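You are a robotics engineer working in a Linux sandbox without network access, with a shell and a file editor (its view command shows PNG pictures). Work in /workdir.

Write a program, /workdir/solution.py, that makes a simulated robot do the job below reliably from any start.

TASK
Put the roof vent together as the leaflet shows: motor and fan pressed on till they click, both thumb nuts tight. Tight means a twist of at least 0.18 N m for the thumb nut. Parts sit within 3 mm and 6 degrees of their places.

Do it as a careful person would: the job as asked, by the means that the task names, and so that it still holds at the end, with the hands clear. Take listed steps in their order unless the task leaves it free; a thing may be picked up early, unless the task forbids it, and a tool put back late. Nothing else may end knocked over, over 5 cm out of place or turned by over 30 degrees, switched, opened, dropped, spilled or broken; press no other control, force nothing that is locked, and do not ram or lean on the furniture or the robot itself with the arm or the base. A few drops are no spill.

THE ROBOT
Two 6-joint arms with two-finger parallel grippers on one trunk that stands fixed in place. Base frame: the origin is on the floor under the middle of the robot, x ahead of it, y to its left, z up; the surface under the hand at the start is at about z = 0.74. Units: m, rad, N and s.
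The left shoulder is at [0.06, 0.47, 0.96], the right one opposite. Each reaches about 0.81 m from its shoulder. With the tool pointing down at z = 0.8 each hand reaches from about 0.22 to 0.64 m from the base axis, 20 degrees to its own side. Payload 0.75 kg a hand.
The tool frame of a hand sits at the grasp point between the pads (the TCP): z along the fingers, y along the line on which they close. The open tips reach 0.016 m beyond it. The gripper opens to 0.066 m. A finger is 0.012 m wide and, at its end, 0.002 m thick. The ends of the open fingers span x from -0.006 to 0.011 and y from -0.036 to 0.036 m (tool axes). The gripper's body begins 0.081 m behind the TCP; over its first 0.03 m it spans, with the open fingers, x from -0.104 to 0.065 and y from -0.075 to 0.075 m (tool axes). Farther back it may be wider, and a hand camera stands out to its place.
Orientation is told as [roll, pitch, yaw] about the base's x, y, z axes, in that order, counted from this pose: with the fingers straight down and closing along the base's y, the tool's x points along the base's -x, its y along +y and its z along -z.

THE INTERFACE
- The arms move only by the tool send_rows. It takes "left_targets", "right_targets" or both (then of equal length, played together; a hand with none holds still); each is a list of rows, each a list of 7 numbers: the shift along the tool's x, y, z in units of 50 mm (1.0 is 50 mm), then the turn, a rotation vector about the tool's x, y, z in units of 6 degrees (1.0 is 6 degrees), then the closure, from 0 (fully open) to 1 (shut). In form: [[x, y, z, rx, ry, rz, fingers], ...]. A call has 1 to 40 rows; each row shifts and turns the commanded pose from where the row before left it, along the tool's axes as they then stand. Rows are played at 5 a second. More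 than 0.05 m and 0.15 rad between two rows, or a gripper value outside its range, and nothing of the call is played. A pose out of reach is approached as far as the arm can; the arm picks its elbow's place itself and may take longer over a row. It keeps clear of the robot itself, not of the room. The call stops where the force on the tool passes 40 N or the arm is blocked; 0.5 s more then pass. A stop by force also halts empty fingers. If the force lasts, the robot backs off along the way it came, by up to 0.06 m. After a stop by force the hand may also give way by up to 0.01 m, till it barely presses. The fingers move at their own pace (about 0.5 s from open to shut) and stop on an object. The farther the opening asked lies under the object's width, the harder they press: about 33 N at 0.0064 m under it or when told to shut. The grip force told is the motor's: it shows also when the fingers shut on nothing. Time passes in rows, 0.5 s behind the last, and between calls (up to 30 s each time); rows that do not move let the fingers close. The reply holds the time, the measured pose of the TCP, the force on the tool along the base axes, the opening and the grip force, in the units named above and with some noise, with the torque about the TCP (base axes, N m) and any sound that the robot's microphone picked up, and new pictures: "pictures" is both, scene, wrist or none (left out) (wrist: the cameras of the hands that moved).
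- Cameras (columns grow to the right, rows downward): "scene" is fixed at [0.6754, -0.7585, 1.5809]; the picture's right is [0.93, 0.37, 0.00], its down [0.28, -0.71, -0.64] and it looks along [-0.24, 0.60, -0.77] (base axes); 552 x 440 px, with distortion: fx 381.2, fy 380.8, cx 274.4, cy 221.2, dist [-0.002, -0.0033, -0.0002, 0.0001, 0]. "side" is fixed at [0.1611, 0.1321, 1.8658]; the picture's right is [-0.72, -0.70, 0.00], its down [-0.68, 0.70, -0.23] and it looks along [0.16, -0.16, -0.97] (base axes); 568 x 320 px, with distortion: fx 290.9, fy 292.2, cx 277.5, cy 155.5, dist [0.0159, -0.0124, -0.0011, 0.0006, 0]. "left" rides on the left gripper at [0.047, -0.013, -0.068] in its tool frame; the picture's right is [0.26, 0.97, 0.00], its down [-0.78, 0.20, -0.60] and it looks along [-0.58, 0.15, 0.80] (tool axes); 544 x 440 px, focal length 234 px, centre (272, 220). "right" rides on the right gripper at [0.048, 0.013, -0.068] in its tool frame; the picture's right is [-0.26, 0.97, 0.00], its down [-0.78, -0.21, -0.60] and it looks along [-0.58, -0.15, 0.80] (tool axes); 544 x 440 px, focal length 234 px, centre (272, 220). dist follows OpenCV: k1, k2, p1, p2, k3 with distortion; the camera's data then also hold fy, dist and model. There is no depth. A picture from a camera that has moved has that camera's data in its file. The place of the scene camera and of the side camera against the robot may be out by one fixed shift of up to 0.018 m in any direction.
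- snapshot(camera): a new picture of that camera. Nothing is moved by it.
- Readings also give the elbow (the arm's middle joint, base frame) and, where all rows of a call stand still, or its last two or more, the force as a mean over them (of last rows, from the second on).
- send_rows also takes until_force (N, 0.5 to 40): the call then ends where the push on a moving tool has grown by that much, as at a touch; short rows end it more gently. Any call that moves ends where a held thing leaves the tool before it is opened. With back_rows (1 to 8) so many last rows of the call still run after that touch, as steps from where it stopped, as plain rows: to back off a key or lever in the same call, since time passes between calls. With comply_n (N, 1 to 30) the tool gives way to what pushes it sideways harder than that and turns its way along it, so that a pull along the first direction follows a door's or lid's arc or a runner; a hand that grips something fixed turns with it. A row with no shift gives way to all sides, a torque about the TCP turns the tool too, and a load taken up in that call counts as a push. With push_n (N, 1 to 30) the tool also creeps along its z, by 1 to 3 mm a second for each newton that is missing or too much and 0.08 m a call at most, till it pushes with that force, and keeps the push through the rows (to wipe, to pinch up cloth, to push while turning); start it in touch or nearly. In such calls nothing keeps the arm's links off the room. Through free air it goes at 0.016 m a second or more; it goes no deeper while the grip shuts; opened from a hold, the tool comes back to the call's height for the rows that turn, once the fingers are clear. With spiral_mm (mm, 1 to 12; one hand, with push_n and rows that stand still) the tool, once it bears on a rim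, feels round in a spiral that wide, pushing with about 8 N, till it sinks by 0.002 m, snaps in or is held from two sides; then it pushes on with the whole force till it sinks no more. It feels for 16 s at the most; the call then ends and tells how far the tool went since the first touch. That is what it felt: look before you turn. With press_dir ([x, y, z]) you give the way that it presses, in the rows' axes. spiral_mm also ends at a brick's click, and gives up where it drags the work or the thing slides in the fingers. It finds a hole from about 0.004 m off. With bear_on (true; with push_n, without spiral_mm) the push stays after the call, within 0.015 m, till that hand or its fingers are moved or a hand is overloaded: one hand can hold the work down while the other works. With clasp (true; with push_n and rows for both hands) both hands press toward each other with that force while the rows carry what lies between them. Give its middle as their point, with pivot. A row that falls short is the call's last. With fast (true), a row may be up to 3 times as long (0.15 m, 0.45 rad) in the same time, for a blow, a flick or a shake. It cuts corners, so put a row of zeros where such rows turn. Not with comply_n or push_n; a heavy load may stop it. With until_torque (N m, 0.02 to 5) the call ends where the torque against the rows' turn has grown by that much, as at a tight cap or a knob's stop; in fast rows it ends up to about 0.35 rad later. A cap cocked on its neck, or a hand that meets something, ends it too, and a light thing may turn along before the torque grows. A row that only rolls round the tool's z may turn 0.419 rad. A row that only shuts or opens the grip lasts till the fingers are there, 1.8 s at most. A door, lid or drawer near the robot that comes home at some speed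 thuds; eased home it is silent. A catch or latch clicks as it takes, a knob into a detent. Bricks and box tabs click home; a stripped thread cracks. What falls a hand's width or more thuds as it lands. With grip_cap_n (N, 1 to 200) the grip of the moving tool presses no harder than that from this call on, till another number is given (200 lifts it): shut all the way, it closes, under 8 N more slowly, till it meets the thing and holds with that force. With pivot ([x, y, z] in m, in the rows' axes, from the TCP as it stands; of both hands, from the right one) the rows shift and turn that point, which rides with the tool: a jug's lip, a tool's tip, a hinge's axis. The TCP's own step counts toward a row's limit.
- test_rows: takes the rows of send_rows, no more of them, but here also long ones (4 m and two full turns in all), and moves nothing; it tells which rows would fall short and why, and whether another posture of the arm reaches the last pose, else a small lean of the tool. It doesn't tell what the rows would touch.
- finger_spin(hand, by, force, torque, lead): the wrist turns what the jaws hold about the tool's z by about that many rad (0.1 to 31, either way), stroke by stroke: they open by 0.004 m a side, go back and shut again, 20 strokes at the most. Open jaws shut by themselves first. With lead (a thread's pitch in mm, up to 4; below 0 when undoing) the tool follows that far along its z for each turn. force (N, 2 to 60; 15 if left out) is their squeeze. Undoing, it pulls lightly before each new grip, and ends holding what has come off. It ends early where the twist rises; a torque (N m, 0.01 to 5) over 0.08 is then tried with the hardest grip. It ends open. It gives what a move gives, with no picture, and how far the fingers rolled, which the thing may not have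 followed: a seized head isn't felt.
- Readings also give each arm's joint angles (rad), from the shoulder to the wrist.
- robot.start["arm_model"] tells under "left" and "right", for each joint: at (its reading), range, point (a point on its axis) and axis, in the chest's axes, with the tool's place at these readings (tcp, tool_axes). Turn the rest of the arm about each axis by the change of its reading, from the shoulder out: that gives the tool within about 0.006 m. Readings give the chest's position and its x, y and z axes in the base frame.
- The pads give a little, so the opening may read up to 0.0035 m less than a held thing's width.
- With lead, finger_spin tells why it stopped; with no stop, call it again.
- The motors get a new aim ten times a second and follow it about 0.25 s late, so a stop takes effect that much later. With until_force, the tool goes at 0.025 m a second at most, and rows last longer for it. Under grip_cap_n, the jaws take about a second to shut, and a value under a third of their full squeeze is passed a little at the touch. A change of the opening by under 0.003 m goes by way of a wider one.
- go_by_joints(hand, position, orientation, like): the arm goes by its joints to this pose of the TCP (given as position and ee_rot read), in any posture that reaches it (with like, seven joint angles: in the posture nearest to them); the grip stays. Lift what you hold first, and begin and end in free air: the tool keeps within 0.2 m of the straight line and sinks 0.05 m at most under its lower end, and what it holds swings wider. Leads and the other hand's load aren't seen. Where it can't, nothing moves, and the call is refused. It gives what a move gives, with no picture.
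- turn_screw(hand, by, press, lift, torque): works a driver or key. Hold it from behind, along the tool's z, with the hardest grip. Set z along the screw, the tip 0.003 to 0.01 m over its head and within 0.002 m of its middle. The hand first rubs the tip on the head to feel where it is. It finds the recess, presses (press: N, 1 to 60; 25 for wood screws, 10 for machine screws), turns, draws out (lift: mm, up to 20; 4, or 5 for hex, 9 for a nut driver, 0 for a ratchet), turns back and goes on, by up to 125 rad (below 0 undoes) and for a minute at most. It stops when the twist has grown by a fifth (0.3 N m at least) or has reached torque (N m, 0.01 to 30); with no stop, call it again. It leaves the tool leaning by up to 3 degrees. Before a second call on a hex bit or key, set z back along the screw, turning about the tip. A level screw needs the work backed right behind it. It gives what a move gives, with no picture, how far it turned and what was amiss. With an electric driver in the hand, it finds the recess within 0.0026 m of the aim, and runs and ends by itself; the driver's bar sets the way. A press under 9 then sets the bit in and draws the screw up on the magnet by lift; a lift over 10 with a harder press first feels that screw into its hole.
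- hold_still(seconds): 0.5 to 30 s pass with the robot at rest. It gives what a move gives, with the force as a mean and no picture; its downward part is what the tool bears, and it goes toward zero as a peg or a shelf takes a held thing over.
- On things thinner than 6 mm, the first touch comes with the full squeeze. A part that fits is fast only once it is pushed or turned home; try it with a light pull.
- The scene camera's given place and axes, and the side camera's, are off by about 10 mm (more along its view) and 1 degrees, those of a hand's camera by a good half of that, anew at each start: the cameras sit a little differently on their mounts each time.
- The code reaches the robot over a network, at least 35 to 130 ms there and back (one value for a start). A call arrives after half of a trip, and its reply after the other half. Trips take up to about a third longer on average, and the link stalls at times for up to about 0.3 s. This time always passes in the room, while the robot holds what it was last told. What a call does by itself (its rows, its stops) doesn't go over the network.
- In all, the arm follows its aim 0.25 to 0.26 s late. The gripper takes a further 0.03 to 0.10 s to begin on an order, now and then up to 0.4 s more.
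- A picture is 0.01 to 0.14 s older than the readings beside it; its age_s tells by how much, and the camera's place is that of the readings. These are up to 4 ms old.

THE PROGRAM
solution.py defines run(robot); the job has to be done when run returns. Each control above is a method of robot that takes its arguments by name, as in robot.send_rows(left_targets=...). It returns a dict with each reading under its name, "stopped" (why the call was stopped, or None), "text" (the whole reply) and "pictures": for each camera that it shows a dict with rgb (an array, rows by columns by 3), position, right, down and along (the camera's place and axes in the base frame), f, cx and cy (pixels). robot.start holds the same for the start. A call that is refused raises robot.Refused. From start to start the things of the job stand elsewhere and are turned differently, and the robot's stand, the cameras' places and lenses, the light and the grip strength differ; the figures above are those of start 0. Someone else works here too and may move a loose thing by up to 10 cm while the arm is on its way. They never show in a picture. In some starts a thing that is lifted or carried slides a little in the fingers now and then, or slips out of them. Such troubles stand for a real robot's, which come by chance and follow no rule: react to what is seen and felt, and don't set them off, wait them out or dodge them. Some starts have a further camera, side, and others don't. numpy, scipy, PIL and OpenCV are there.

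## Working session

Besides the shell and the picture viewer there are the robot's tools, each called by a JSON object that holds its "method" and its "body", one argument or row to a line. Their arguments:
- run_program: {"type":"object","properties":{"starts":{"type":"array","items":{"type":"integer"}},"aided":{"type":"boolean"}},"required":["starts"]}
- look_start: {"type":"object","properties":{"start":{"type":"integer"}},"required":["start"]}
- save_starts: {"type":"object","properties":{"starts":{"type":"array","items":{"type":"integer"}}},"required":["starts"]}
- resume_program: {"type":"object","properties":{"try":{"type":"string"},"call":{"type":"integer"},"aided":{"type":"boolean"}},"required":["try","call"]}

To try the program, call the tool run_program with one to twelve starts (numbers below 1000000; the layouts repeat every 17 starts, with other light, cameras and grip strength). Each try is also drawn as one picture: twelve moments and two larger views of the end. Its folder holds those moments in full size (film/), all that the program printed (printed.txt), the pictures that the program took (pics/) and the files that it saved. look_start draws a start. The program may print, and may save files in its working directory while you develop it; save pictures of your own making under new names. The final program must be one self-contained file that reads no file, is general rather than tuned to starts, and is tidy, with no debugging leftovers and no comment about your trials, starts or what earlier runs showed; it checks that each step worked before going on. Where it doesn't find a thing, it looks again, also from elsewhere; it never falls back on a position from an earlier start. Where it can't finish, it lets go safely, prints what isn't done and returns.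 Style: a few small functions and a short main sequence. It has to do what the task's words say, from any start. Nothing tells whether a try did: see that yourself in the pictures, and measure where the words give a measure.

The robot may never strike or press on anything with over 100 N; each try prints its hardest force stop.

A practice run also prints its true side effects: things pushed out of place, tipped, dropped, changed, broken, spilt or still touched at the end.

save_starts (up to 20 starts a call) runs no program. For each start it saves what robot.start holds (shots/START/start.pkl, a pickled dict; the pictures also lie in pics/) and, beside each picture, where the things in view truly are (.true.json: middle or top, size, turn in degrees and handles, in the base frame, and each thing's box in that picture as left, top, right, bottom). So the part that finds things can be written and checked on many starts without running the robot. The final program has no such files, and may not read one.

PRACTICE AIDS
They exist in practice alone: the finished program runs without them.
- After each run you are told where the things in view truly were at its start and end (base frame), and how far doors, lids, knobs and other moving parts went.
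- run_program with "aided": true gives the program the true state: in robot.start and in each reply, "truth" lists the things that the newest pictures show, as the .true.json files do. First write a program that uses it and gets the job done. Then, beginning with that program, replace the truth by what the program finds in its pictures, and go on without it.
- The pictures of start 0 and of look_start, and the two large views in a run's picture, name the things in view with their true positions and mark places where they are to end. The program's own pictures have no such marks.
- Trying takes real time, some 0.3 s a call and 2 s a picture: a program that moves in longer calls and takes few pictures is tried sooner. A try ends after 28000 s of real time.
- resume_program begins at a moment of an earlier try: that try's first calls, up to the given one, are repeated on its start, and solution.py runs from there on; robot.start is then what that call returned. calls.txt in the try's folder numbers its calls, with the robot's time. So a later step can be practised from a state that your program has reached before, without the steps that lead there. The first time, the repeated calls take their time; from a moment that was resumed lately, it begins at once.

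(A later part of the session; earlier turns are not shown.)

```bash
cd /workdir && ls -t dev | head -5; cat dev/$(ls -t dev | head -1); for r in 045 046 047 048 049 050; do echo == $r; cat runs/${r}_start235/printed.txt | cut -c1-220 | head -30; done; python3 dev/snaps.py fan 03 04 | head -40; python3 dev/snaps.py motor 03 04 | head -40
```

```text
snaps.py
pics.py
strokes.py
sheet.py
inj.py
import sys,glob,re,pickle,numpy as np
kind=sys.argv[1]
for pre in sys.argv[2:]:
  for f in sorted(glob.glob('runs/%s*/notes.txt'%pre)):
    lines=open(f).read().split('\n'); cur=None
    for i,l in enumerate(lines):
        if ' FIT ' in l: cur=l.split()[2:]
        if 'heard: snap' in l and cur and cur[0]==kind:
            near=lines[i-3:i+3]; d=[re.sub(r'\s+',' ',x.split('down')[1]).replace('[ ','[') for x in near if '  down' in x][-2:]
            p=[x.split('pressed')[1].split(']')[0] for x in near if 'pressed' in x]
            print(f.split('/')[1][1:],cur[2][0],cur[4],'|'.join(d).replace(', ',' '),'P' if p else '',p[-1].replace(', ',' ') if p else '')
== 045
start [368.6 -12.  830.1] [1.6, -3.4, 10.8] 0.0204 snap, pop None [('t base' [371.0 -10.0 794.0] -96 0 [0.74 0.849]) (' motor' [371.0 -11.0 788.0] -37 0 [0.767 0.808]) ('fan' [371.0 -13.0 810.0] -107 0 [0.797 0.824])]
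up [368.5 -11.9 830.1] [-0.3, -0.3, 5.9] 0.0204 None None [('t base' [371.0 -10.0 794.0] -96 0 [0.74 0.849]) (' motor' [371.0 -11.0 788.0] -37 0 [0.767 0.808]) ('fan' [371.0 -13.0 810.0] -107 0 [0.797 0.824])]
up [367.9 -11.1 830.3] [-2.5, 1.9, 0.4] 0.0204 None None [('t base' [371.0 -10.0 794.0] -96 0 [0.74 0.849]) (' motor' [370.0 -10.0 788.0] -37 1 [0.767 0.808]) ('fan' [370.0 -12.0 810.0] -107 1 [0.796 0.824])]
up [367.7 -10.7 831.7] [-2.7, 4.3, -2.7] 0.0204 None None [('t base' [370.0 -10.0 794.0] -96 0 [0.74 0.849]) (' motor' [370.0 -10.0 789.0] -37 1 [0.768 0.81]) ('fan' [370.0 -12.0 812.0] -107 1 [0.798 0.826])]
up [367.3 -10.3 835.1] [-3.3, 5.0, -2.2] 0.0204 None None [('t base' [370.0 -9.0 794.0] -96 0 [0.74 0.849]) (' motor' [370.0 -9.0 793.0] -37 1 [0.772 0.814]) ('fan' [369.0 -11.0 815.0] -107 1 [0.801 0.83])]
up [367.2 -10.3 835.3] [1.2, -1.0, -2.9] 0.0204 None None [('t base' [370.0 -9.0 794.0] -96 0 [0.74 0.849]) (' motor' [370.0 -9.0 793.0] -37 1 [0.772 0.814]) ('fan' [369.0 -11.0 815.0] -107 1 [0.801 0.83])]
up [366.6  -9.5 835.9] [0.6, 0.0, -3.7] 0.0204 None None [('t base' [369.0 -8.0 795.0] -96 0 [0.74 0.849]) (' motor' [369.0 -8.0 793.0] -37 2 [0.772 0.814]) ('fan' [369.0 -10.0 816.0] -107 2 [0.801 0.831])]
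up [365.7  -8.  839.5] [-2.2, 4.0, -2.1] 0.0202 None None [('t base' [369.0 -8.0 794.0] -96 0 [0.74 0.849]) (' motor' [368.0 -6.0 797.0] -37 2 [0.775 0.818]) ('fan' [368.0 -8.0 819.0] -107 2 [0.804 0.835])]
down [366.5  -9.2 839.7] [2.2, -1.6, -1.6] 0.0202 None None [('t base' [369.0 -8.0 794.0] -96 0 [0.74 0.849]) (' motor' [368.0 -7.0 797.0] -37 2 [0.776 0.818]) ('fan' [368.0 -10.0 820.0] -107 2 [0.804 0.835])]
down [366.9 -10.3 838. ] [4.0, -5.1, -0.6] 0.0202 None None [('t base' [369.0 -8.0 794.0] -96 0 [0.74 0.849]) (' motor' [369.0 -9.0 795.0] -37 1 [0.774 0.816]) ('fan' [369.0 -11.0 818.0] -107 1 [0.803 0.833])]
down [367.1 -10.2 836. ] [3.7, -5.5, 2.3] 0.0204 None None [('t base' [369.0 -8.0 794.0] -96 0 [0.74 0.849]) (' motor' [369.0 -9.0 793.0] -37 1 [0.772 0.814]) ('fan' [369.0 -11.0 816.0] -107 1 [0.801 0.831])]
down [366.8 -10.  832.6] [2.1, -3.2, -0.1] 0.0204 None None [('t base' [369.0 -8.0 794.0] -96 0 [0.74 0.849]) (' motor' [369.0 -8.0 790.0] -37 1 [0.769 0.811]) ('fan' [369.0 -11.0 813.0] -107 1 [0.798 0.827])]
down [366.9 -10.  832.2] [2.0, 0.5, 0.8] 0.0204 None None [('t base' [369.0 -8.0 794.0] -96 0 [0.74 0.849]) (' motor' [369.0 -8.0 790.0] -37 1 [0.769 0.811]) ('fan' [369.0 -11.0 812.0] -107 1 [0.798 0.827])]
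down [366.8 -10.  831.2] [0.9, 0.7, 5.0] 0.0202 None None [('t base' [369.0 -8.0 794.0] -96 0 [0.74 0.849]) (' motor' [369.0 -8.0 789.0] -37 1 [0.768 0.81]) ('fan' [369.0 -11.0 811.0] -107 1 [0.797 0.826])]
down [367.1 -10.3 830.4] [0.3, 1.4, 8.6] 0.0202 None None [('t base' [369.0 -8.0 794.0] -96 0 [0.74 0.849]) (' motor' [369.0 -9.0 788.0] -37 1 [0.767 0.809]) ('fan' [369.0 -11.0 810.0] -107 1 [0.796 0.825])]
down [367.1 -10.2 830.3] [-0.4, 2.3, 13.7] 0.0202 None None [('t base' [369.0 -8.0 794.0] -96 0 [0.74 0.849]) (' motor' [369.0 -9.0 788.0] -37 1 [0.767 0.809]) ('fan' [369.0 -11.0 810.0] -107 1 [0.796 0.825])]
down [367.1 -10.1 830.2] [-1.2, 2.7, 16.6] 0.0204 None None [('t base' [369.0 -8.0 794.0] -96 0 [0.74 0.849]) (' motor' [369.0 -9.0 788.0] -36 1 [0.767 0.809]) ('fan' [369.0 -11.0 810.0] -107 1 [0.796 0.824])]
down [367.1 -10.2 830.1] [-4.3, 7.2, 19.0] 0.0204 None None [('t base' [369.0 -8.0 794.0] -96 0 [0.74 0.849]) (' motor' [369.0 -9.0 788.0] -36 1 [0.767 0.809]) ('fan' [369.0 -11.0 810.0] -107 1 [0.796 0.824])]
down [367.2 -10.3 830.1] [-4.0, 7.1, 21.3] 0.0204 None None [('t base' [369.0 -8.0 794.0] -96 0 [0.74 0.849]) (' motor' [369.0 -9.0 788.0] -36 1 [0.767 0.809]) ('fan' [369.0 -11.0 810.0] -107 1 [0.796 0.825])]
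down [367.3 -10.5 830. ] [-5.3, 9.2, 25.3] 0.0204 None None [('t base' [369.0 -8.0 794.0] -96 0 [0.74 0.849]) (' motor' [369.0 -9.0 788.0] -36 1 [0.767 0.809]) ('fan' [369.0 -11.0 810.0] -107 1 [0.796 0.825])]
== 046
start [368.6 -12.  830.1] [1.6, -3.4, 10.8] 0.0204 snap, pop None [('ase' [371 -10 794] -96 0) ('tor' [371 -11 788] -37 0) ('fan' [371 -13 810] -107 0)]
turn [367.8 -11.4 829.8] [-3.1, 6.1, 10.2] 0.0204 None None [('ase' [371 -10 794] -96 0) ('tor' [371 -11 788] -61 1) ('fan' [370 -13 810] -133 1)]
turn [369.  -12.1 829.8] [-1.3, 3.7, 16.0] 0.0204 None None [('ase' [371 -10 794] -96 0) ('tor' [371 -11 788] -38 1) ('fan' [371 -13 810] -105 1)]
wait [369.  -12.2 829.8] [-2.0, 4.0, 14.2] 0.0204 None None [('ase' [371 -10 794] -96 0) ('tor' [371 -11 788] -38 1) ('fan' [371 -13 810] -104 1)]
back [367.9 -11.2 830. ] [-2.4, 4.4, -0.5] 0.0204 None None [('ase' [371 -10 794] -96 0) ('tor' [370 -10 788] -38 1) ('fan' [370 -12 811] -104 1)]
open [367.  -10.1 830.2] [-2.6, 4.9, 0.4] 0.0394 None None [('ase' [371 -10 794] -96 0) ('tor' [370 -10 787] -38 0) ('fan' [370 -12 810] -104 0)]
up [366.1  -8.8 848.6] [-1.4, 2.0, -1.8] 0.0394 None None [('ase' [371 -10 794] -96 0) ('tor' [370 -10 787] -38 0) ('fan' [370 -12 810] -104 0)]
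shut [366.1  -9.  849. ] [1.1, -1.4, -0.7] 0.0 None None [('ase' [371 -10 794] -96 0) ('tor' [370 -10 787] -38 0) ('fan' [370 -12 810] -104 0)]
down [367.5 -11.  849.1] [3.3, -4.5, -0.7] 0.0 None None [('ase' [371 -10 794] -96 0) ('tor' [370 -10 787] -38 0) ('fan' [370 -12 810] -104 0)]
down [366.9 -10.5 842.9] [2.6, -5.0, 0.2] 0.0 None None [('ase' [371 -10 794] -96 0) ('tor' [370 -10 787] -38 0) ('fan' [370 -12 810] -104 0)]
down [367.9 -11.7 841.3] [1.5, -2.3, 0.1] 0.0 None None [('ase' [371 -10 794] -96 0) ('tor' [370 -10 787] -38 0) ('fan' [370 -12 810] -104 0)]
down [367.8 -12.  840.5] [3.7, -4.9, 7.5] 0.0 None None [('ase' [371 -10 794] -96 0) ('tor' [370 -10 788] -38 0) ('fan' [370 -12 810] -104 0)]
down [369.  -14.  840.6] [2.3, -1.8, 10.9] 0.0 None None [('ase' [371 -10 794] -96 0) ('tor' [371 -11 788] -38 3) ('fan' [371 -13 811] -104 3)]
down [369.9 -15.1 840.9] [2.3, -2.2, 14.1] 0.0 None None [('ase' [371 -10 794] -96 0) ('tor' [371 -12 788] -38 4) ('fan' [372 -15 811] -104 4)]
down [370.5 -15.9 841.1] [0.5, 1.7, 19.0] 0.0 None None [('ase' [371 -10 794] -96 0) ('tor' [372 -12 789] -38 5) ('fan' [372 -15 811] -105 5)]
down [371.9 -17.2 841.2] [-1.9, 4.6, 22.3] 0.0 None None [('ase' [371 -10 794] -96 0) ('tor' [372 -12 789] -38 7) ('fan' [373 -16 811] -105 7)]
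down [373.8 -19.4 841.7] [1.9, -0.1, 24.6] 0.0 None None [('ase' [371 -10 794] -96 0) ('tor' [373 -13 790] -38 10) ('fan' [375 -18 812] -105 10)]
down [376.4 -22.3 842. ] [2.3, -2.1, 26.0] 0.0 None None [('ase' [371 -10 794] -96 0) ('tor' [374 -14 790] -38 14) ('fan' [377 -21 812] -106 15)]
== 047
start [368.5 -11.7 831.6] [  -1.2   -1.5 -137.1] [-1.5, 0.7, 5.1] [0.13, 0.07, 0.06] None [('ase' [371 -10 794] -96 0 109) ('tor' [371 -10 788] -37 0 41) ('fan' [371 -13 812] -107 1 27)]
still [368.5 -12.1 830.1] [  -1.1   -1.5 -137.1] [0.3, -0.5, 7.7] [0.18, 0.05, -0.01] snap, pop [('ase' [371 -10 794] -96 0 109) ('tor' [371 -11 788] -37 0 41) ('fan' [371 -13 810] -107 0 27)]
down [368.5 -12.1 830.1] [  -1.    -1.5 -137.1] [0.8, -2.8, 10.3] [0.21, 0.08, -0.01] None [('ase' [371 -10 794] -96 0 109) ('tor' [371 -11 788] -37 0 41) ('fan' [371 -13 810] -107 0 27)]
down [368.5 -12.1 830. ] [  -1.    -1.5 -137.1] [2.0, -2.0, 9.7] [0.27, 0.08, -0.02] None [('ase' [371 -10 794] -96 0 109) ('tor' [371 -11 788] -37 0 41) ('fan' [371 -13 810] -107 0 27)]
down [368.5 -12.1 830. ] [  -1.    -1.5 -137.1] [-2.0, 4.6, 8.2] [0.18, 0.02, -0.01] None [('ase' [371 -10 794] -96 0 109) ('tor' [371 -11 788] -37 0 41) ('fan' [371 -13 810] -107 0 27)]
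down [368.5 -12.1 830. ] [  -1.    -1.5 -137.1] [-1.6, 3.0, 9.9] [0.25, 0.11, -0.02] None [('ase' [371 -10 794] -96 0 109) ('tor' [371 -11 788] -37 0 41) ('fan' [371 -13 810] -107 0 27)]
down [368.5 -12.1 830. ] [  -0.8   -1.6 -137.1] [0.0, 1.1, 13.3] [0.34, 0.18, -0.08] None [('ase' [371 -10 794] -96 0 109) ('tor' [371 -11 788] -37 0 41) ('fan' [371 -13 810] -107 0 27)]
down [368.5 -12.1 830. ] [  -0.8   -1.6 -137.1] [0.7, 1.7, 14.5] [0.39, 0.18, -0.05] None [('ase' [371 -10 794] -96 0 109) ('tor' [371 -11 788] -37 0 41) ('fan' [371 -13 810] -107 0 26)]
down [368.5 -12.1 829.9] [  -0.8   -1.6 -137.1] [0.3, 1.9, 14.4] [0.4, 0.21, 0.02] None [('ase' [371 -10 794] -96 0 109) ('tor' [371 -11 788] -37 0 41) ('fan' [371 -13 810] -107 0 26)]
== 048
back [368.3 -11.9 830.2] [-1.2 -1.5] [4.2, -7.1, 1.8] 0.0204 snap, pop [('tor' [371 -11 788] 0) ('fan' [371 -13 810] 1)]
back [367.6 -10.6 830.3] [-1.6 -1.5] [1.4, -1.4, -1.2] 0.0204 None [('tor' [370 -10 788] 1) ('fan' [370 -12 810] 1)]
down [368.  -11.2 830. ] [-1.  -1.6] [1.8, -1.1, 11.2] 0.0204 None [('tor' [370 -10 788] 0) ('fan' [370 -12 810] 0)]
down [368.  -11.2 830. ] [-1.  -1.6] [-1.9, 3.6, 9.6] 0.0204 None [('tor' [370 -10 788] 0) ('fan' [370 -12 810] 0)]
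up [365.4  -7.3 836.5] [-2.6 -1.3] [-0.7, 0.1, -1.8] 0.0204 None [('tor' [367 -6 794] 2) ('fan' [367 -8 817] 2)]
== 049
start [368.5 -11.5 835.1] [-1.3 -1.5] [-3.5, 3.0, 1.8] 0.0202 None [('tor' [371 -10 788] 0) ('fan' [371 -12 815] 1)]
down [368.7 -12.2 830. ] [-1.  -1.5] [-0.6, 1.9, 14.2] 0.0204 snap, pop [('tor' [371 -11 788] 0) ('fan' [371 -13 810] 0)]
down [368.7 -12.3 829.9] [-1.  -1.5] [-2.2, 5.2, 17.8] 0.0204 None [('tor' [371 -11 788] 0) ('fan' [371 -13 810] 0)]
up [366.8 -10.6 838.5] [-2.  -1.3] [-2.6, 5.7, -1.6] 0.0204 None [('tor' [369 -9 796] 1) ('fan' [369 -11 819] 1)]
== 050
33.2
cap [368.4 -11.7 834.7] [-1.2 -1.5] [-0.4, -0.2, 2.7] 0.0209 None [('tor' [371 -10 788] 0) ('fan' [371 -13 815] 1)]
11.6
down [368.5 -11.6 833. ] [-1.3 -1.5] [-2.3, 4.6, 2.2] 0.0206 None [('tor' [371 -10 788] 0) ('fan' [371 -13 813] 1)]
down [368.3 -11.5 830.3] [-1.3 -1.5] [0.1, 2.8, 5.0] 0.0209 snap [('tor' [371 -10 788] 0) ('fan' [370 -12 811] 0)]
up [365.6  -7.9 840.8] [-3.  -1.3] [-3.7, 4.4, -5.2] 0.0209 None [('tor' [368 -6 798] 2) ('fan' [368 -8 821] 2)]
31_start0 l 0  [-0.4 -0.2 6.4] [0.2 0.5 -0.2] [-0.4 -0.8 1.0]| [0. -0.2 8.9] [0.1 0.3 -0.2] [-0.2 1.6 2.3]  
31_start14 l 0  [-0.3 0.3 8.4] [0.6 0.4 -0.1] [1.0 -1.4 2.6]| [-1.2 0.9 9.1] [0.7 0.7 -0.1] [2.9 -1.2 9.5]  
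31_start3 l 0  [0. 0.1 7.5] [-0.2 -0. -0.1] [0.8 -0.9 1.3]| [0.2 -0. 9.4] [-0.3 -0.1 -0.2] [-1.2 1.9 4.4]  
31_start8 l 0  [0.1 0.1 7.9] [-0.4 0.3 0.2] [-1.9 3.7 1.5]| [0.1 0.6 8.8] [-0.2 0.2 0. ] [-2.3 4.8 5.1]  
33_start103 l 4  [-0.3 0.6 8.5] [0.2 -0. 0. ] [-0.3 0.5 3.1]| [-0.2 0.4 9.1] [0.1 -0. -0.1] [-3.4 4.6 6.9]  
33_start104 l 0  [-0.4 -0.2 7.9] [-0.4 -0.2 -0. ] [2.5 -3.4 0.6]| [0.1 -0.2 9.1] [-0.4 -0.2 -0. ] [1.9 -2.4 4.1]  
33_start109 l 4  [-0.2 0.8 0.8] [0.3 0.3 0.1] [2.3 -1.5 9.0]| [1.3 -1.9 9.6] [-0.4 -0.2 0.1] [2.7 -3.9 6.1]  
33_start113 l 0  [0.1 0.3 8.7] [0.5 0.4 0.3] [1.3 -0.4 3.6]| [-0.1 0.4 9.2] [0.5 0.4 0. ] [0.9 -0.6 10.4]  
33_start114 l 4  [-0.5 0.3 7.9] [-0.1 -0.1 -0.1] [0.6 -0.2 2.1]| [-0.3 0.3 9.2] [-0.1 -0.1 -0.2] [0.2 -0.7 9.0]  
33_start115 l 0  [-0.7 0.8 7.5] [-0.2 -0. 0. ] [0.1 0.9 0.3]| [-0.5 0.4 9.3] [-0.3 0.1 0. ] [0.7 -0.3 7.1]  
35_start119 l 0  [-0.4 0. 6.3] [0.1 -0.1 -0.4] [-0.6 -0.1 1.8]| [-0.3 -0.2 8.5] [-0.1 -0.2 0. ] [-1.0 1.4 3.0]  
35_start122 l 0  [-0.2 0. 7.8] [-0.2 0.1 0. ] [-2.5 2.9 1.7]| [0.1 0.1 9.5] [-0.3 0.1 -0.1] [-4.4 5.2 3.2]  
35_start123 l 0  [-0. 0.8 7.3] [0. 0.2 -0.2] [-0.3 0.1 1.8]| [-0.1 0.3 9. ] [0. 0.2 -0.2] [0.8 -0.7 6.1]  
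35_start124 l 0  [0.3 -0.3 8. ] [-0.6 -0.3 0. ] [-1.5 2.5 1.9]| [0.1 -0.2 9.3] [-0.6 -0.3 -0. ] [-3.4 4.7 3.7]  
35_start125 l 0  [-0.1 0.5 7.8] [-0.2 0.1 0.5] [-0.3 0.8 2.2]| [-0.3 0. 9.1] [-0.4 0.1 0.1] [0.5 -1.2 8.8]  
35_start127 l 0  [0.1 0.4 8.3] [-0.5 -0.2 -0.1] [-0.6 -0.1 2.4]| [0. 0.1 9.3] [-0.7 -0.1 -0.1] [-0.3 0.6 8.9]  
35_start128 l 0  [-0.1 0.4 8.5] [-0.4 -0. -0.1] [-0.1 -0.3 2.7]| [0.3 -0.1 9.6] [-0.5 -0.1 -0.1] [-0.9 0.4 5.9]  
35_start129 l 0  [-0.4 0.6 6.4] [-0.2 -0.2 0. ] [1.7 -2.7 1.6]| [-0.5 0.6 8.7] [-0.1 0. 0.1] [2.0 -2.1 3.0]  
35_start133 l 0  [0. -0.2 8. ] [-0.3 -0. -0.1] [-0.7 1.1 2.9]| [-0.3 0.1 8.9] [-0.3 -0. -0.1] [-2.3 4.3 4.1]  
35_start134 l 0  [-0.3 0.4 8.4] [-0.5 -0. -0. ] [-2.7 2.3 1.7]| [-0.3 0.3 9.4] [-0.5 -0. -0.2] [-0.2 -0.8 8.9]  
35_start135 l 0  [-0.1 0.3 8.1] [-0.1 0.1 0.2] [0.8 -2.2 1.5]| [-0.1 -0.1 9.1] [-0.1 0. 0.1] [0.7 -1.8 4.2]  
37_start10 l 0  [-0.3 0.4 7.9] [-0.4 -0.4 0.1] [-1.7 0.7 1.8]| [-0.3 0.1 8.8] [-0.4 -0.4 0.1] [-2.5 1.7 4.8]  
37_start11 l 0  [-0. 0.1 8.1] [-0.6 -0.2 0.2] [1.5 -2.4 1.0]| [0.3 -0.2 9.4] [-0.4 0. 0. ] [1.4 -2.8 7.8]  
37_start3 l 0  [0.2 -0.4 7.9] [0.2 0.1 -0.1] [-1.8 1.9 1.6]| [0.2 0.2 9.8] [0.2 0.1 -0.1] [-2.0 0.9 2.7]  
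37_start4 l 0  [-0.1 0.6 7.9] [-0.5 -0.3 0. ] [-1.8 0.7 3.3]| [0.2 -0. 9.1] [-0.5 -0.3 0. ] [-2.0 2.1 5.9]  
37_start5 l 4  [-0.1 0.5 7.8] [0. 0.1 0. ] [-0.3 -1.1 2.1]| [-0.2 1. 9.8] [0.1 0.1 0. ] [0.3 -1.0 8.1]  
37_start9 l 0  [-0.9 1. 0.9] [-0.1 0.1 0.1] [1.5 -3.2 10.6]| [0.2 -0.1 9.7] [-0.7 -0. -0.2] [2.2 -6.1 4.4]  
38_start0 l 0  [0.2 -0.4 7.4] [-0.3 0. 0.2] [-0.8 3.3 0.3]| [-0. 0.2 8.9] [-0.1 0.1 -0.1] [-2.1 6.2 3.3]  
38_start1 l 0  [-0.8 0.9 5.5] [-0.3 -0.2 0.2] [-1.4 1.5 3.9]| [-0.1 0.6 9.3] [-0.2 -0.2 0.2] [0.0 -1.3 7.9]  
38_start10 l 0  [-0.4 0. 7.9] [-0.4 -0.2 0. ] [-0.5 1.0 2.3]| [-0. 0.2 9. ] [-0.4 -0.3 -0.1] [-2.4 3.7 6.7]  
38_start2 l 4  [-0.8 0.9 8.5] [-0.4 0.2 -0.4] [-3.2 3.6 4.2]| [-0.6 0.6 9.3] [-0.4 0.2 0. ] [-1.6 1.6 12.1]  
38_start3 l 0  [0.4 -0.3 7.9] [0.1 0.3 0. ] [-0.7 -0.4 1.4]| [0.3 0.2 9.2] [0.2 0.3 -0. ] [-1.2 2.8 5.2]  
38_start4 l 0  [-0. 0. 8.5] [0.3 0.1 -0.1] [-0.1 -0.1 2.5]| [-0. 0.1 9.2] [0.3 0.1 0.3] [-1.7 0.8 5.4]  
38_start6 l 0  [0.1 0.7 8.2] [0.3 0.2 -0.1] [1.8 -1.1 2.9]| [0.1 0.5 9. ] [0.2 0.2 -0.1] [-3.1 3.9 4.5]  
38_start8 l 0  [0.8 -0.5 5.4] [-0.4 -0. -0.2] [-2.0 3.6 1.0]| [0.3 -0.3 8.8] [-0.4 -0.2 -0.2] [-3.6 2.9 1.1]  
39_start103 l 4  [-0. -0. 8.7] [0. 0.3 0.1] [-1.9 2.5 2.4]| [-0.3 0.1 9.7] [0.1 0.2 0. ] [-2.4 3.9 5.6]  
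39_start104 l 0  [-0.3 -0.4 8.2] [-0.3 0. -0.1] [-2.6 1.8 1.4]| [0. 0.1 8.8] [-0.3 -0. -0.1] [-2.3 2.6 4.4]  
39_start109 l 4  [0.2 -0.5 7.3] [-0.2 -0. -0. ] [-1.4 -0.3 1.2]| [-0.2 -0.4 9.4] [-0.3 -0.1 -0. ] [-4.9 7.5 3.4]  
39_start114 l 0  [0.1 0.5 6.9] [0.6 0.3 -0.2] [0.2 -0.5 1.1]| [0.6 0.5 9.2] [0.6 0.3 0.2] [-1.8 0.8 3.5]  
39_start119 r 1  [-0.4 -0.5 7.5] [-0.3 0. -0.1] [-0.9 1.3 1.5]| [-0. -0.2 9.5] [-0.2 0.1 0. ] [-2.4 -2.1 5.4]  
31_start0 l 0  [0.3 -0.3 4.9] [0.5 0.1 0. ] [0.2 0.0 0.3]| [0.3 -0.1 5.6] [0.6 0.2 -0.2] [-1.2 2.8 4.0]  
31_start14 r 0  [-0.2 -0.1 6.2] [0.6 -0.4 0.2] [-3.3 -6.2 3.9]| [0. 0.1 7. ] [0.7 -0.4 0.3] [-2.2 -3.8 7.2]  
31_start3 l 4  [0. 0.8 5.9] [0. -0.3 0.1] [-0.7 -0.4 2.3]| [0.1 1.2 7.1] [0.1 -0.2 0.1] [-3.5 1.6 6.2]  
31_start8 l 0  [-0.5 0.9 5.5] [-0.4 -0.4 0.1] [-0.1 1.4 1.1]| [-0.3 0.2 7. ] [-0.4 -0.4 0.1] [-0.2 0.5 8.0]  
33_start103 r 0  [0.2 0.4 6.3] [-0.2 -0.3 0.1] [-4.1 -4.9 4.4]| [0.3 -0.1 7. ] [-0.3 -0.2 0.1] [-1.7 -2.2 7.2]  
33_start104 l 0  [0.3 -0.6 4.8] [-0.1 0. -0.1] [-2.3 2.6 0.8]| [-0.1 -0. 6.6] [-0.1 -0.1 -0.1] [-5.0 6.1 4.5]  
33_start109 l 0  [-0.1 0.2 5.2] [-0.4 -0.3 0.1] [-6.4 8.8 3.9]| [-0.5 0.8 6.2] [-0.3 -0.2 0.3] [0.1 0.6 9.8]  
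33_start113 l 0  [0.8 -0.3 5.5] [-0.2 -0.4 0.4] [-3.9 4.9 2.6]| [0.6 -0.1 6.5] [-0.1 -0.3 0.4] [-4.1 5.4 6.0]  
33_start114 l 0  [-0.1 0.4 6.1] [-0.1 -0.3 0.2] [-2.3 4.6 3.4]| [-0.1 0.1 7.2] [-0.3 -0.4 -0.2] [-5.7 10.3 7.5]  
33_start115 l 0  [-0. 0. 5.7] [-0.5 -0.3 0.2] [-4.2 6.0 3.5]| [0.1 -0. 6.6] [-0.8 -0.2 -0.2] [-3.9 5.5 6.4]  
35_start119 l 4  [0.7 -0.7 5.8] [-0.2 -0.6 -0.2] [-3.1 4.1 2.4]| [0.6 -0.2 6.7] [-0.2 -0.6 -0. ] [-2.7 2.4 3.7]  
35_start122 l 4  [0.1 0.4 5.9] [-0.3 -0.1 0. ] [-1.4 1.2 4.0]| [0.3 0.1 7.2] [-0.3 -0.1 0. ] [-1.7 4.9 9.5]  
35_start123 l 0  [0.4 -0.5 6. ] [0. 0.1 0.1] [-2.3 3.8 1.7]| [-0.2 0.1 7.1] [0.2 0.2 0.1] [-1.9 4.7 3.2]  
35_start124 l 0  [-0.2 0.5 6. ] [-0.2 -0.2 0. ] [-3.6 5.7 3.4]| [-0.1 0.5 6.9] [-0.2 -0.2 0. ] [-4.4 6.2 9.6]  
35_start125 l 0  [-0.1 0.4 6.1] [-0. -0.1 0.1] [-1.9 2.4 2.7]| [-0.1 0.4 6.9] [-0. -0.2 0.1] [-5.1 5.1 5.8]  
35_start127 l 0  [0.2 -0.3 5.8] [-0.1 -0.3 -0.2] [-1.8 1.3 2.8]| [0.3 0.2 6.8] [-0. -0.3 -0.1] [-3.3 3.0 5.2]  
35_start128 l 0  [0.3 -0.1 6.1] [0. 0. -0.4] [-4.0 5.2 3.0]| [0.1 0.2 6.8] [0. 0. -0.1] [-2.0 3.5 4.2]  
35_start129 l 0  [0.6 -0.7 5.2] [-0.4 -0.2 0. ] [-2.2 2.6 0.8]| [0.4 -0.4 5.9] [-0.4 -0.2 -0. ] [-4.4 4.5 2.5]  
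35_start133 r 0  [-0.2 -0.4 5.6] [0.4 -0.4 -0.1] [-4.4 -6.4 3.9]| [0.1 0.1 6.4] [0.5 -0.5 0.1] [-2.0 -3.6 9.5]  
35_start134 l 0  [-0.1 0.8 5.8] [-0.2 -0.3 0.2] [-1.1 3.0 2.2]| [-0.7 1.1 6.2] [-0.1 -0.2 -0.2] [-1.0 3.3 6.0] P  4 [-1.5 1.9 14.5
35_start135 l 0  [-0.3 0.6 5.2] [0.2 -0.1 0. ] [0.5 0.4 1.3]| [-0. 0.3 7.1] [0.1 -0.1 0. ] [0.8 1.0 9.0]  
37_start10 l 0  [0.6 -0.8 5.7] [0.1 0.1 0.2] [-1.9 4.8 2.1]| [0.1 -0.2 6.9] [0.2 0.2 0. ] [-0.7 4.5 3.1]  
37_start11 l 0  [-0.5 0.4 5.8] [-0.2 -0.1 0.1] [-3.2 3.6 2.4]| [-0.1 0.3 6.5] [-0.2 -0.1 0.1] [-4.6 6.4 5.2]  
37_start2 l 0  [0.4 -0.2 5.9] [-0. -0.1 -0.5] [-4.1 5.7 2.6]| [0.4 0.3 6.9] [0.1 -0.2 -0.2] [-4.9 6.9 5.0]  
37_start3 l 4  [0.6 -0.6 4.3] [0. -0.1 -0.1] [-1.7 2.9 0.5]| [0.2 -0.2 6.4] [-0.1 -0.2 -0.1] [-3.1 4.3 3.6]  
37_start4 l 0  [-1.8 3.2 0.1] [1. 0.3 -0.1] [2.4 -3.0 8.8]| [0.5 -0.5 7.2] [0.2 -0. -0.1] [0.9 -0.2 3.3]  
37_start5 l 0  [0.4 -0.3 5.1] [0.1 0.1 -0.3] [2.3 -2.3 -0.4]| [0.2 0.1 6.8] [0.3 0.2 0.3] [3.5 -4.9 1.3]  
37_start8 l 0  [0.5 -0.4 6.1] [-0.1 0. 0.1] [-3.4 4.9 4.0]| [-0.2 0.1 6.8] [0.1 -0. 0.1] [-3.4 4.5 5.3]  
37_start9 l 0  [-0. 0.6 6.2] [0.2 -0. -0. ] [1.6 1.0 4.3]| [0.2 0.5 6.9] [0.2 -0. 0.1] [-0.2 -0.4 8.3]  
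38_start0 l 4  [-0.4 0.2 5.7] [0.2 -0.1 -0.1] [-1.5 1.7 4.0]| [0. -0.1 6.8] [0.2 -0.1 -0.1] [-1.9 3.5 8.1]  
38_start1 r 4  [-0.4 -1.5 6.5] [0. -0.1 -0.1] [-0.4 0.2 4.6]| [-0.2 -1.1 7.2] [0. -0.1 -0.1] [-0.3 0.6 10.2]  
38_start10 l 0  [-1.7 1.7 -0.3] [0.3 0.2 -0.2] [0.9 -1.7 6.4]| [0.2 -0.2 7. ] [-0.3 -0.1 0.2] [2.1 -3.9 2.2]  
38_start2 l 0  [-0.1 -0.5 5.7] [-0.2 -0.1 0.1] [-2.6 3.4 2.8]| [0.2 -0. 7. ] [-0.1 -0.2 0.1] [-3.8 5.0 4.7]  
38_start3 l 4  [0.1 1. 2.8] [0.6 0.1 -0. ] [-2.9 3.6 2.9]| [-0.2 1.8 3.7] [0.8 0.2 -0.1] [-2.8 4.2 6.9]  
38_start4 l 0  [-0.1 -0.1 6.2] [-0.2 -0.3 -0.1] [-5.4 6.5 2.1]| [-0. 0.4 7.3] [-0.2 -0.4 -0.1] [-7.3 9.2 5.7]  
38_start6 l 4  [-0.4 0.2 6.2] [0.4 -0. -0.1] [0.1 0.7 4.9]| [0. 0. 7.] [0.4 0.1 -0.1] [0.1 1.5 10.1]  
38_start7 l 0  [0.1 -0.3 5.9] [0.7 0.2 -0. ] [-0.1 -1.4 1.3]| [-0. -0.1 6.4] [0.7 0.3 -0. ] [0.2 -0.7 3.7]  
38_start8 l 0  [0.5 -0.4 6.1] [-0.1 -0.2 0.1] [-1.8 4.7 1.7]| [0. 0.1 7.3] [-0.1 -0.1 0.1] [-1.6 4.3 4.5]  
39_start103 r 4  [-0.1 -0.3 6. ] [-0. 0.1 -0.1] [-0.5 -0.5 4.4]| [0.1 -0.1 7.2] [-0. 0.1 -0.1] [-0.6 -1.2 8.5]  
39_start104 l 0  [-0.2 0. 5.7] [0.5 0.3 -0.2] [-0.2 -1.9 1.0]| [-0. 0.2 6.7] [0.4 0.2 -0.1] [-1.1 3.1 3.5]  
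```

```bash
cd /workdir && grep -h 'pressed' runs/03*/notes.txt runs/04[0-4]*/notes.txt | awk '{print $3}' | sort -n | uniq -c; grep -l 'pop' runs/0*/notes.txt runs/0*/printed.txt; grep -n 'grip(' src/*.py; cat dev/ed.py; cat src/a_model.py | sed -n 1,60p
```

```text
      2 4
runs/016_start2/notes.txt
runs/041_start221/printed.txt
runs/045_start235/printed.txt
runs/046_start235/printed.txt
runs/047_start235/printed.txt
runs/048_start235/printed.txt
runs/049_start235/printed.txt
src/c_arm.py:189:    def grip(self, opening):
src/d_job.py:323:        arm.grip(0)
src/d_job.py:352:        arm.grip(OPEN[part.kind])
src/d_job.py:400:                arm.grip(arm.hand.opening + 0.013)
src/d_job.py:481:        arm.grip(OPEN['base'])
A,B,C,D='src/a_model.py','src/b_view.py','src/c_arm.py','src/d_job.py'
def rep(f,a,b,n=1):
    s=open(f).read(); assert s.count(a)>=1,(f,a); assert n==0 or s.count(a)==n,(a,s.count(a)); open(f,'w').write(s.replace(a,b))
def between(f,a,b,new):
    s=open(f).read(); i=s.index(a); j=s.index(b,i) if b else len(s); open(f,'w').write(s[:i]+new+s[j:])
"""Puts the roof vent together with two arms, guided by the hand cameras."""
import collections
import contextlib
import itertools
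import re
import types

import cv2
import numpy as np
from scipy.spatial.transform import Rotation

inv, norm = np.linalg.inv, np.linalg.norm
MM, DEG = 0.001, np.pi / 180
TABLE = 0.74
STUD = 0.082

# Each part is a stack of tubes: (offset, bore, radius, bottom, top) in mm, and the edges that show:
# t and b are the top and bottom rims, i and j those of the bore, s the sides.
TUBES = {
    'base': [(0, 59.7, 100, 0, 6.8, 't'), (0, 59.75, 63.9, 3.5, 35.1, 'tij'), (0, 0, 12, 3.5, 34.5, 't'),
             (-82, 0, 9.5, 7, 49.8, 'ts'), (82, 0, 9.5, 7, 49.8, 'ts'),
             (-82, 0, 3, 50, 109, 's'), (82, 0, 3, 50, 109, 's')],
    'dome': [(0, 0, 105.9, 0, 12, 'tb'), (0, 0, 45, 12, 28, ''), (0, 0, 13.65, 28, 49, 't'),
             (-82, 0, 3.6, 12, 14.9, 't'), (82, 0, 3.6, 12, 14.9, 't')],
    'screen': [(0, 51.5, 57.1, 0, 3.9, 'tbi'), (0, 12.3, 51.5, 0, 3, ''), (0, 12.3, 16.7, 4, 18, 'tis')],
    'motor': [(0, 12.3, 17.7, 0, 7, 'tbj'), (0, 0, 17.7, 7, 27.2, 'ts'), (0, 0, 16, 27.2, 29.9, 't'),
              (0, 0, 2.4, 30, 41, 's')],
    'fan': [(0, 0, 10.2, 12, 25.5, 'ts')],
    'spacer': [(0, 4, 9.25, 0, 40, 'tibs')],
    'nut': [(0, 2.9, 13.3, 5, 15, 'tib')],
}
# Corners of one fan blade, and of one finger in the tool frame, counted from its pad (mm).
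BLADE = np.array([[9.7, -3.9, 0.5], [50.3, -17.2, 1], [53.8, 0, 6.5], [50.3, 17.2, 11.5], [9.7, 3.9, 10]])
FINGER = np.array([[8, 1.9, 16.9], [13.5, 13.7, -10], [8, 0.1, 16.9], [-1.7, 0.1, 16.9], [-18.5, 4.6, -30],
                   [-29, 7.5, -60], [17, 5, -30], [17, 21, -26]])
KNUCKLE = np.array([[16, 5, -24], [16, 19, -24], [25, 7, -42], [26, 25, -42], [25, 8, -55], [21, 35, -58],
                    [-29, 8, -60]])
# How a part looks from above: colour, at which height, between which radii, and where the table begins (mm).
LOOKS = {'base': ('white', 7, 68, 96, 106), 'dome': ('white', 12, 0, 100, 114), 'screen': ('dark', 3, 18, 53, 62),
         'motor': ('grey', 28, 0, 14, 40), 'fan': ('blue', 8, 0, 25, 60), 'spacer': ('dark', 20, 0, 7, 30),
         'nut': ('dark', 11, 0, 10, 20)}
# The turn after which a part that is not round looks the same again.
PERIOD = {'base': 180 * DEG, 'dome': 180 * DEG, 'fan': 72 * DEG}
# The parts in the leaflet's order, and those that click home.
KINDS = ('base', 'screen', 'motor', 'fan', 'spacer', 'spacer', 'dome', 'nut', 'nut')
CLICKING = ('motor', 'fan')


class Trouble(Exception):
    """A step did not work."""


class Lost(Trouble):
    """A part is not where it was."""

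    def __init__(self, part):
        super().__init__('the %s is not where it was' % part.kind)
        self.part = part
```

```bash
cd /workdir && ls runs/050_start235 runs/044_start235 | head -40; tail -40 runs/050_start235/solution.py 2>/dev/null; sed -n 575,596p runs/044_start235/calls.txt | cut -c1-200
```

```text
runs/044_start235:
calls.txt
film
film.png
pics
printed.txt
solution.py

runs/050_start235:
calls.txt
film
film.png
pics
printed.txt
solution.py
import numpy as np
def show(tag,r):
    T=[(t['name'][-3:],[round(c*1e3) for c in t['centre']],t['tilt']) for t in r.get('truth') or [] if t['name'].endswith(('fan','motor'))]
    print(tag,np.round(np.array(r['left_position'])*1e3,1),np.round(np.array(r['left_ee_rot'][:2])*57.3,1),r['left_force'],r['left_grip_width'],r.get('heard'),str(T).replace(',',''))
def run(robot):
    def go(tag,rows,**k):
        r=robot.send_rows(left_targets=rows,pictures='wrist',**k); show(tag,r); return r
    print(robot.start['left_finger_force'])
    r=go('cap',[[0,0,0,0,0,0,1]]*5,grip_cap_n=10); print(r['left_finger_force'])
    for k in range(5):
        r=go('down',[[0,0,0.06,0,0,0,1]])
        if r.get('heard'): break
    go('up',[[0,0,-0.12,0,0,0,1]]*5)
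575 582.4 s send_rows
576 583.2 s send_rows
577 584.0 s send_rows
578 584.9 s send_rows
579 585.7 s send_rows
580 586.6 s send_rows
581 587.9 s send_rows
582 588.7 s send_rows
583 589.5 s send_rows
584 590.9 s send_rows
585 591.7 s send_rows
586 592.5 s send_rows
587 593.3 s send_rows
588 594.1 s send_rows
589 594.9 s send_rows
590 595.7 s send_rows
591 596.5 s send_rows
592 599.4 s send_rows
593 601.0 s send_rows
594 603.8 s send_rows
595 605.4 s send_rows
596 608.2 s send_rows
```

```bash
cd /workdir && sed 's/grip_cap_n=10/grip_cap_n=200/' runs/050_start235/solution.py > solution.py
```

```text
(no output)
```

{"method": "resume_program", "body": {
  "try": "044_start235",
  "call": 588,
  "aided": true
}}

```text
start 235: the program ran to its end; ended at 599 s after 4 calls; force stops 0; side effects: rv fan is still touched; picture: runs/051_start235/film.png
truly, at the start (base frame, m): vent base middle [0.474, 0.048, 0.794], turned -93.0 degrees; fly screen middle [0.484, 0.297, 0.749], turned -110.0 degrees; vent dome middle [0.465, -0.242, 0.765], turned -80.0 degrees; spacer middle [0.405, 0.196, 0.76], turned -86.0 degrees; spacer middle [0.316, -0.26, 0.76], turned 153.0 degrees; fan motor middle [0.291, -0.101, 0.76], turned 55.0 degrees; fan middle [0.361, 0.457, 0.753], turned 22.0 degrees; thumb nut middle [0.225, 0.1, 0.747], turned 134.0 degrees; thumb nut middle [0.333, -0.01, 0.747], turned 80.0 degrees; leaflet middle [0.759, 0.093, 0.873], turned -89.0 degrees
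truly, at the end (base frame, m): vent base middle [0.369, -0.007, 0.807], turned -96.0 degrees; fly screen middle [0.368, -0.007, 0.77], turned -176.0 degrees; vent dome middle [0.465, -0.242, 0.765], turned -80.0 degrees; spacer middle [0.405, 0.196, 0.76], turned -86.0 degrees; spacer middle [0.316, -0.26, 0.76], turned 153.0 degrees; fan motor middle [0.368, -0.007, 0.8], turned -37.0 degrees; fan middle [0.368, -0.009, 0.823], turned -107.0 degrees; thumb nut middle [0.292, 0.18, 0.747], turned 59.0 degrees; leaflet middle [0.759, 0.093, 0.873], turned -89.0 degrees
33.2
cap [368.4 -11.5 834.9] [-1.3 -1.5] [-3.7, 3.3, 0.7] 0.0202 None [('tor' [371 -10 788] 0) ('fan' [371 -12 815] 1)]
33.2
down [368.4 -11.6 831.8] [-1.4 -1.4] [-4.4, 4.7, 2.9] 0.0202 None [('tor' [371 -10 788] 0) ('fan' [371 -13 812] 1)]
down [368.3 -11.5 830.5] [-1.4 -1.4] [-0.7, 1.4, 3.5] 0.0204 snap [('tor' [371 -10 788] 0) ('fan' [370 -12 810] 1)]
up [366.2  -8.5 842.6] [-2.9 -1.2] [-3.8, 5.3, -5.7] 0.0204 None [('tor' [368 -7 800] 2) ('fan' [368 -9 823] 2)]
```

```bash
cd /workdir && for r in 047 048 049; do echo == $r; tail -n +5 runs/${r}_start235/solution.py; done; ls runs/044_start235/pics | tail -3; cat runs/044_start235/printed.txt | head
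```

```text
== 047
def run(robot):
    def go(tag,rows,**k):
        r=robot.send_rows(left_targets=rows,pictures='wrist',**k); show(tag,r); return r
    show('start',robot.start)
    go('still',[[0,0,0,0,0,0,1]]*2)
    for k in range(7):
        r=go('down',[[0,0,0.03,0,0,0,1]])
== 048
def run(robot):
    def go(tag,rows,**k):
        r=robot.send_rows(left_targets=rows,pictures='wrist',**k); show(tag,r); return r
    go('back',[[0,0,-0.2,0,0,0,1]])
    go('back',[[0,0,-0.08,0,0,0,1]])
    go('down',[[0,0,0.18,0,0,0,1]]*2)
    go('down',[[0,0,0.05,0,0,0,1]])
    go('up',[[0,0,-0.12,0,0,0,1]]*5)
== 049
def run(robot):
    def go(tag,rows,**k):
        r=robot.send_rows(left_targets=rows,pictures='wrist',**k); show(tag,r); return r
    show('start',robot.start)
    go('down',[[0,0,0.16,0,0,0,1]]*2)
    go('down',[[0,0,0.05,0,0,0,1]])
    go('up',[[0,0,-0.12,0,0,0,1]]*5)
977_right.png
980_right.json
980_right.png
Trouble with the fan: the fan did not click
Trouble with the fan: the fan did not click
Trouble with the fan: stopped in row 11 (right hand): the force on the tool passed its limit at 40 N (the readings are from after the stop); the commanded pose is now the measured one
Trouble with the fan: the fan did not click
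Trouble with the fan: the fan did not click
Trouble with the fan: the fan did not click
Stopped: the fan did not click
Not done: fit the fan, fit the spacer, fit the spacer, fit the dome, fit the nut, fit the nut, tighten a nut, tighten a nut
```

```bash
cd /workdir && head -7 runs/050_start235/solution.py > solution.py && cat >> solution.py <<'E'
    r=go('cap',[[0,0,0,0,0,0,1]]*5,grip_cap_n=10); print(r['left_finger_force'])
    go('down',[[0,0,0.16,0,0,0,1]]*2)
    go('down',[[0,0,0.05,0,0,0,1]])
E
```

```text
(no output)
```

{"method": "resume_program", "body": {
  "try": "044_start235",
  "call": 588,
  "aided": true
}}

```text
start 235: the program ran to its end; ended at 598 s after 3 calls; force stops 0; side effects: rv fan is still touched; picture: runs/052_start235/film.png
truly, at the start (base frame, m): vent base middle [0.474, 0.048, 0.794], turned -93.0 degrees; fly screen middle [0.484, 0.297, 0.749], turned -110.0 degrees; vent dome middle [0.465, -0.242, 0.765], turned -80.0 degrees; spacer middle [0.405, 0.196, 0.76], turned -86.0 degrees; spacer middle [0.316, -0.26, 0.76], turned 153.0 degrees; fan motor middle [0.291, -0.101, 0.76], turned 55.0 degrees; fan middle [0.361, 0.457, 0.753], turned 22.0 degrees; thumb nut middle [0.225, 0.1, 0.747], turned 134.0 degrees; thumb nut middle [0.333, -0.01, 0.747], turned 80.0 degrees; leaflet middle [0.759, 0.093, 0.873], turned -89.0 degrees
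truly, at the end (base frame, m): vent base middle [0.371, -0.011, 0.794], turned -96.0 degrees; fly screen middle [0.372, -0.012, 0.758], turned -176.0 degrees; vent dome middle [0.465, -0.242, 0.765], turned -80.0 degrees; spacer middle [0.405, 0.196, 0.76], turned -86.0 degrees; spacer middle [0.316, -0.26, 0.76], turned 153.0 degrees; fan motor middle [0.371, -0.011, 0.788], turned -37.0 degrees; fan middle [0.371, -0.013, 0.81], turned -107.0 degrees; thumb nut middle [0.292, 0.18, 0.747], turned 59.0 degrees; thumb nut middle [0.29, 0.262, 0.747], turned 110.0 degrees; leaflet middle [0.759, 0.093, 0.873], turned -89.0 degrees
cap [368.4 -11.7 834.7] [-1.2 -1.5] [-0.4, -0.2, 2.7] 0.0209 None [('tor' [371 -10 788] 0) ('fan' [371 -13 815] 1)]
11.6
down [368.8 -12.2 830.1] [-1.  -1.5] [-4.1, 7.8, 12.7] 0.0209 snap [('tor' [371 -11 788] 0) ('fan' [371 -13 810] 0)]
down [368.4 -12.8 826. ] [-1.  -1.6] [-4.1, 7.2, 11.1] 0.0211 None [('tor' [371 -11 788] 0) ('fan' [371 -13 810] 0)]
```

```bash
cd /workdir && sed -i 's/grip_cap_n=10/grip_cap_n=200/' solution.py
```

```text
(no output)
```

{"method": "resume_program", "body": {
  "try": "044_start235",
  "call": 588,
  "aided": true
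}}

```text
start 235: the program ran to its end; ended at 598 s after 3 calls; force stops 0; side effects: rv fan is still touched; picture: runs/053_start235/film.png
truly, at the start (base frame, m): vent base middle [0.474, 0.048, 0.794], turned -93.0 degrees; fly screen middle [0.484, 0.297, 0.749], turned -110.0 degrees; vent dome middle [0.465, -0.242, 0.765], turned -80.0 degrees; spacer middle [0.405, 0.196, 0.76], turned -86.0 degrees; spacer middle [0.316, -0.26, 0.76], turned 153.0 degrees; fan motor middle [0.291, -0.101, 0.76], turned 55.0 degrees; fan middle [0.361, 0.457, 0.753], turned 22.0 degrees; thumb nut middle [0.225, 0.1, 0.747], turned 134.0 degrees; thumb nut middle [0.333, -0.01, 0.747], turned 80.0 degrees; leaflet middle [0.759, 0.093, 0.873], turned -89.0 degrees
truly, at the end (base frame, m): vent base middle [0.371, -0.011, 0.794], turned -96.0 degrees; fly screen middle [0.372, -0.012, 0.758], turned -176.0 degrees; vent dome middle [0.465, -0.242, 0.765], turned -80.0 degrees; spacer middle [0.405, 0.196, 0.76], turned -86.0 degrees; spacer middle [0.316, -0.26, 0.76], turned 153.0 degrees; fan motor middle [0.372, -0.012, 0.788], turned -37.0 degrees; fan middle [0.371, -0.014, 0.81], turned -107.0 degrees; thumb nut middle [0.292, 0.18, 0.747], turned 59.0 degrees; thumb nut middle [0.29, 0.262, 0.747], turned 110.0 degrees; leaflet middle [0.759, 0.093, 0.873], turned -89.0 degrees
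cap [368.4 -11.5 834.9] [-1.3 -1.5] [-3.7, 3.3, 0.7] 0.0202 None [('tor' [371 -10 788] 0) ('fan' [371 -12 815] 1)]
33.2
down [369.3 -12.8 829.9] [-1.  -1.5] [-3.9, 4.7, 16.5] 0.0204 snap, pop [('tor' [372 -12 788] 0) ('fan' [371 -14 810] 0)]
down [369.2 -12.7 829.9] [-0.8 -1.5] [-1.2, 2.5, 16.0] 0.0204 None [('tor' [372 -12 788] 0) ('fan' [371 -14 810] 0)]
```

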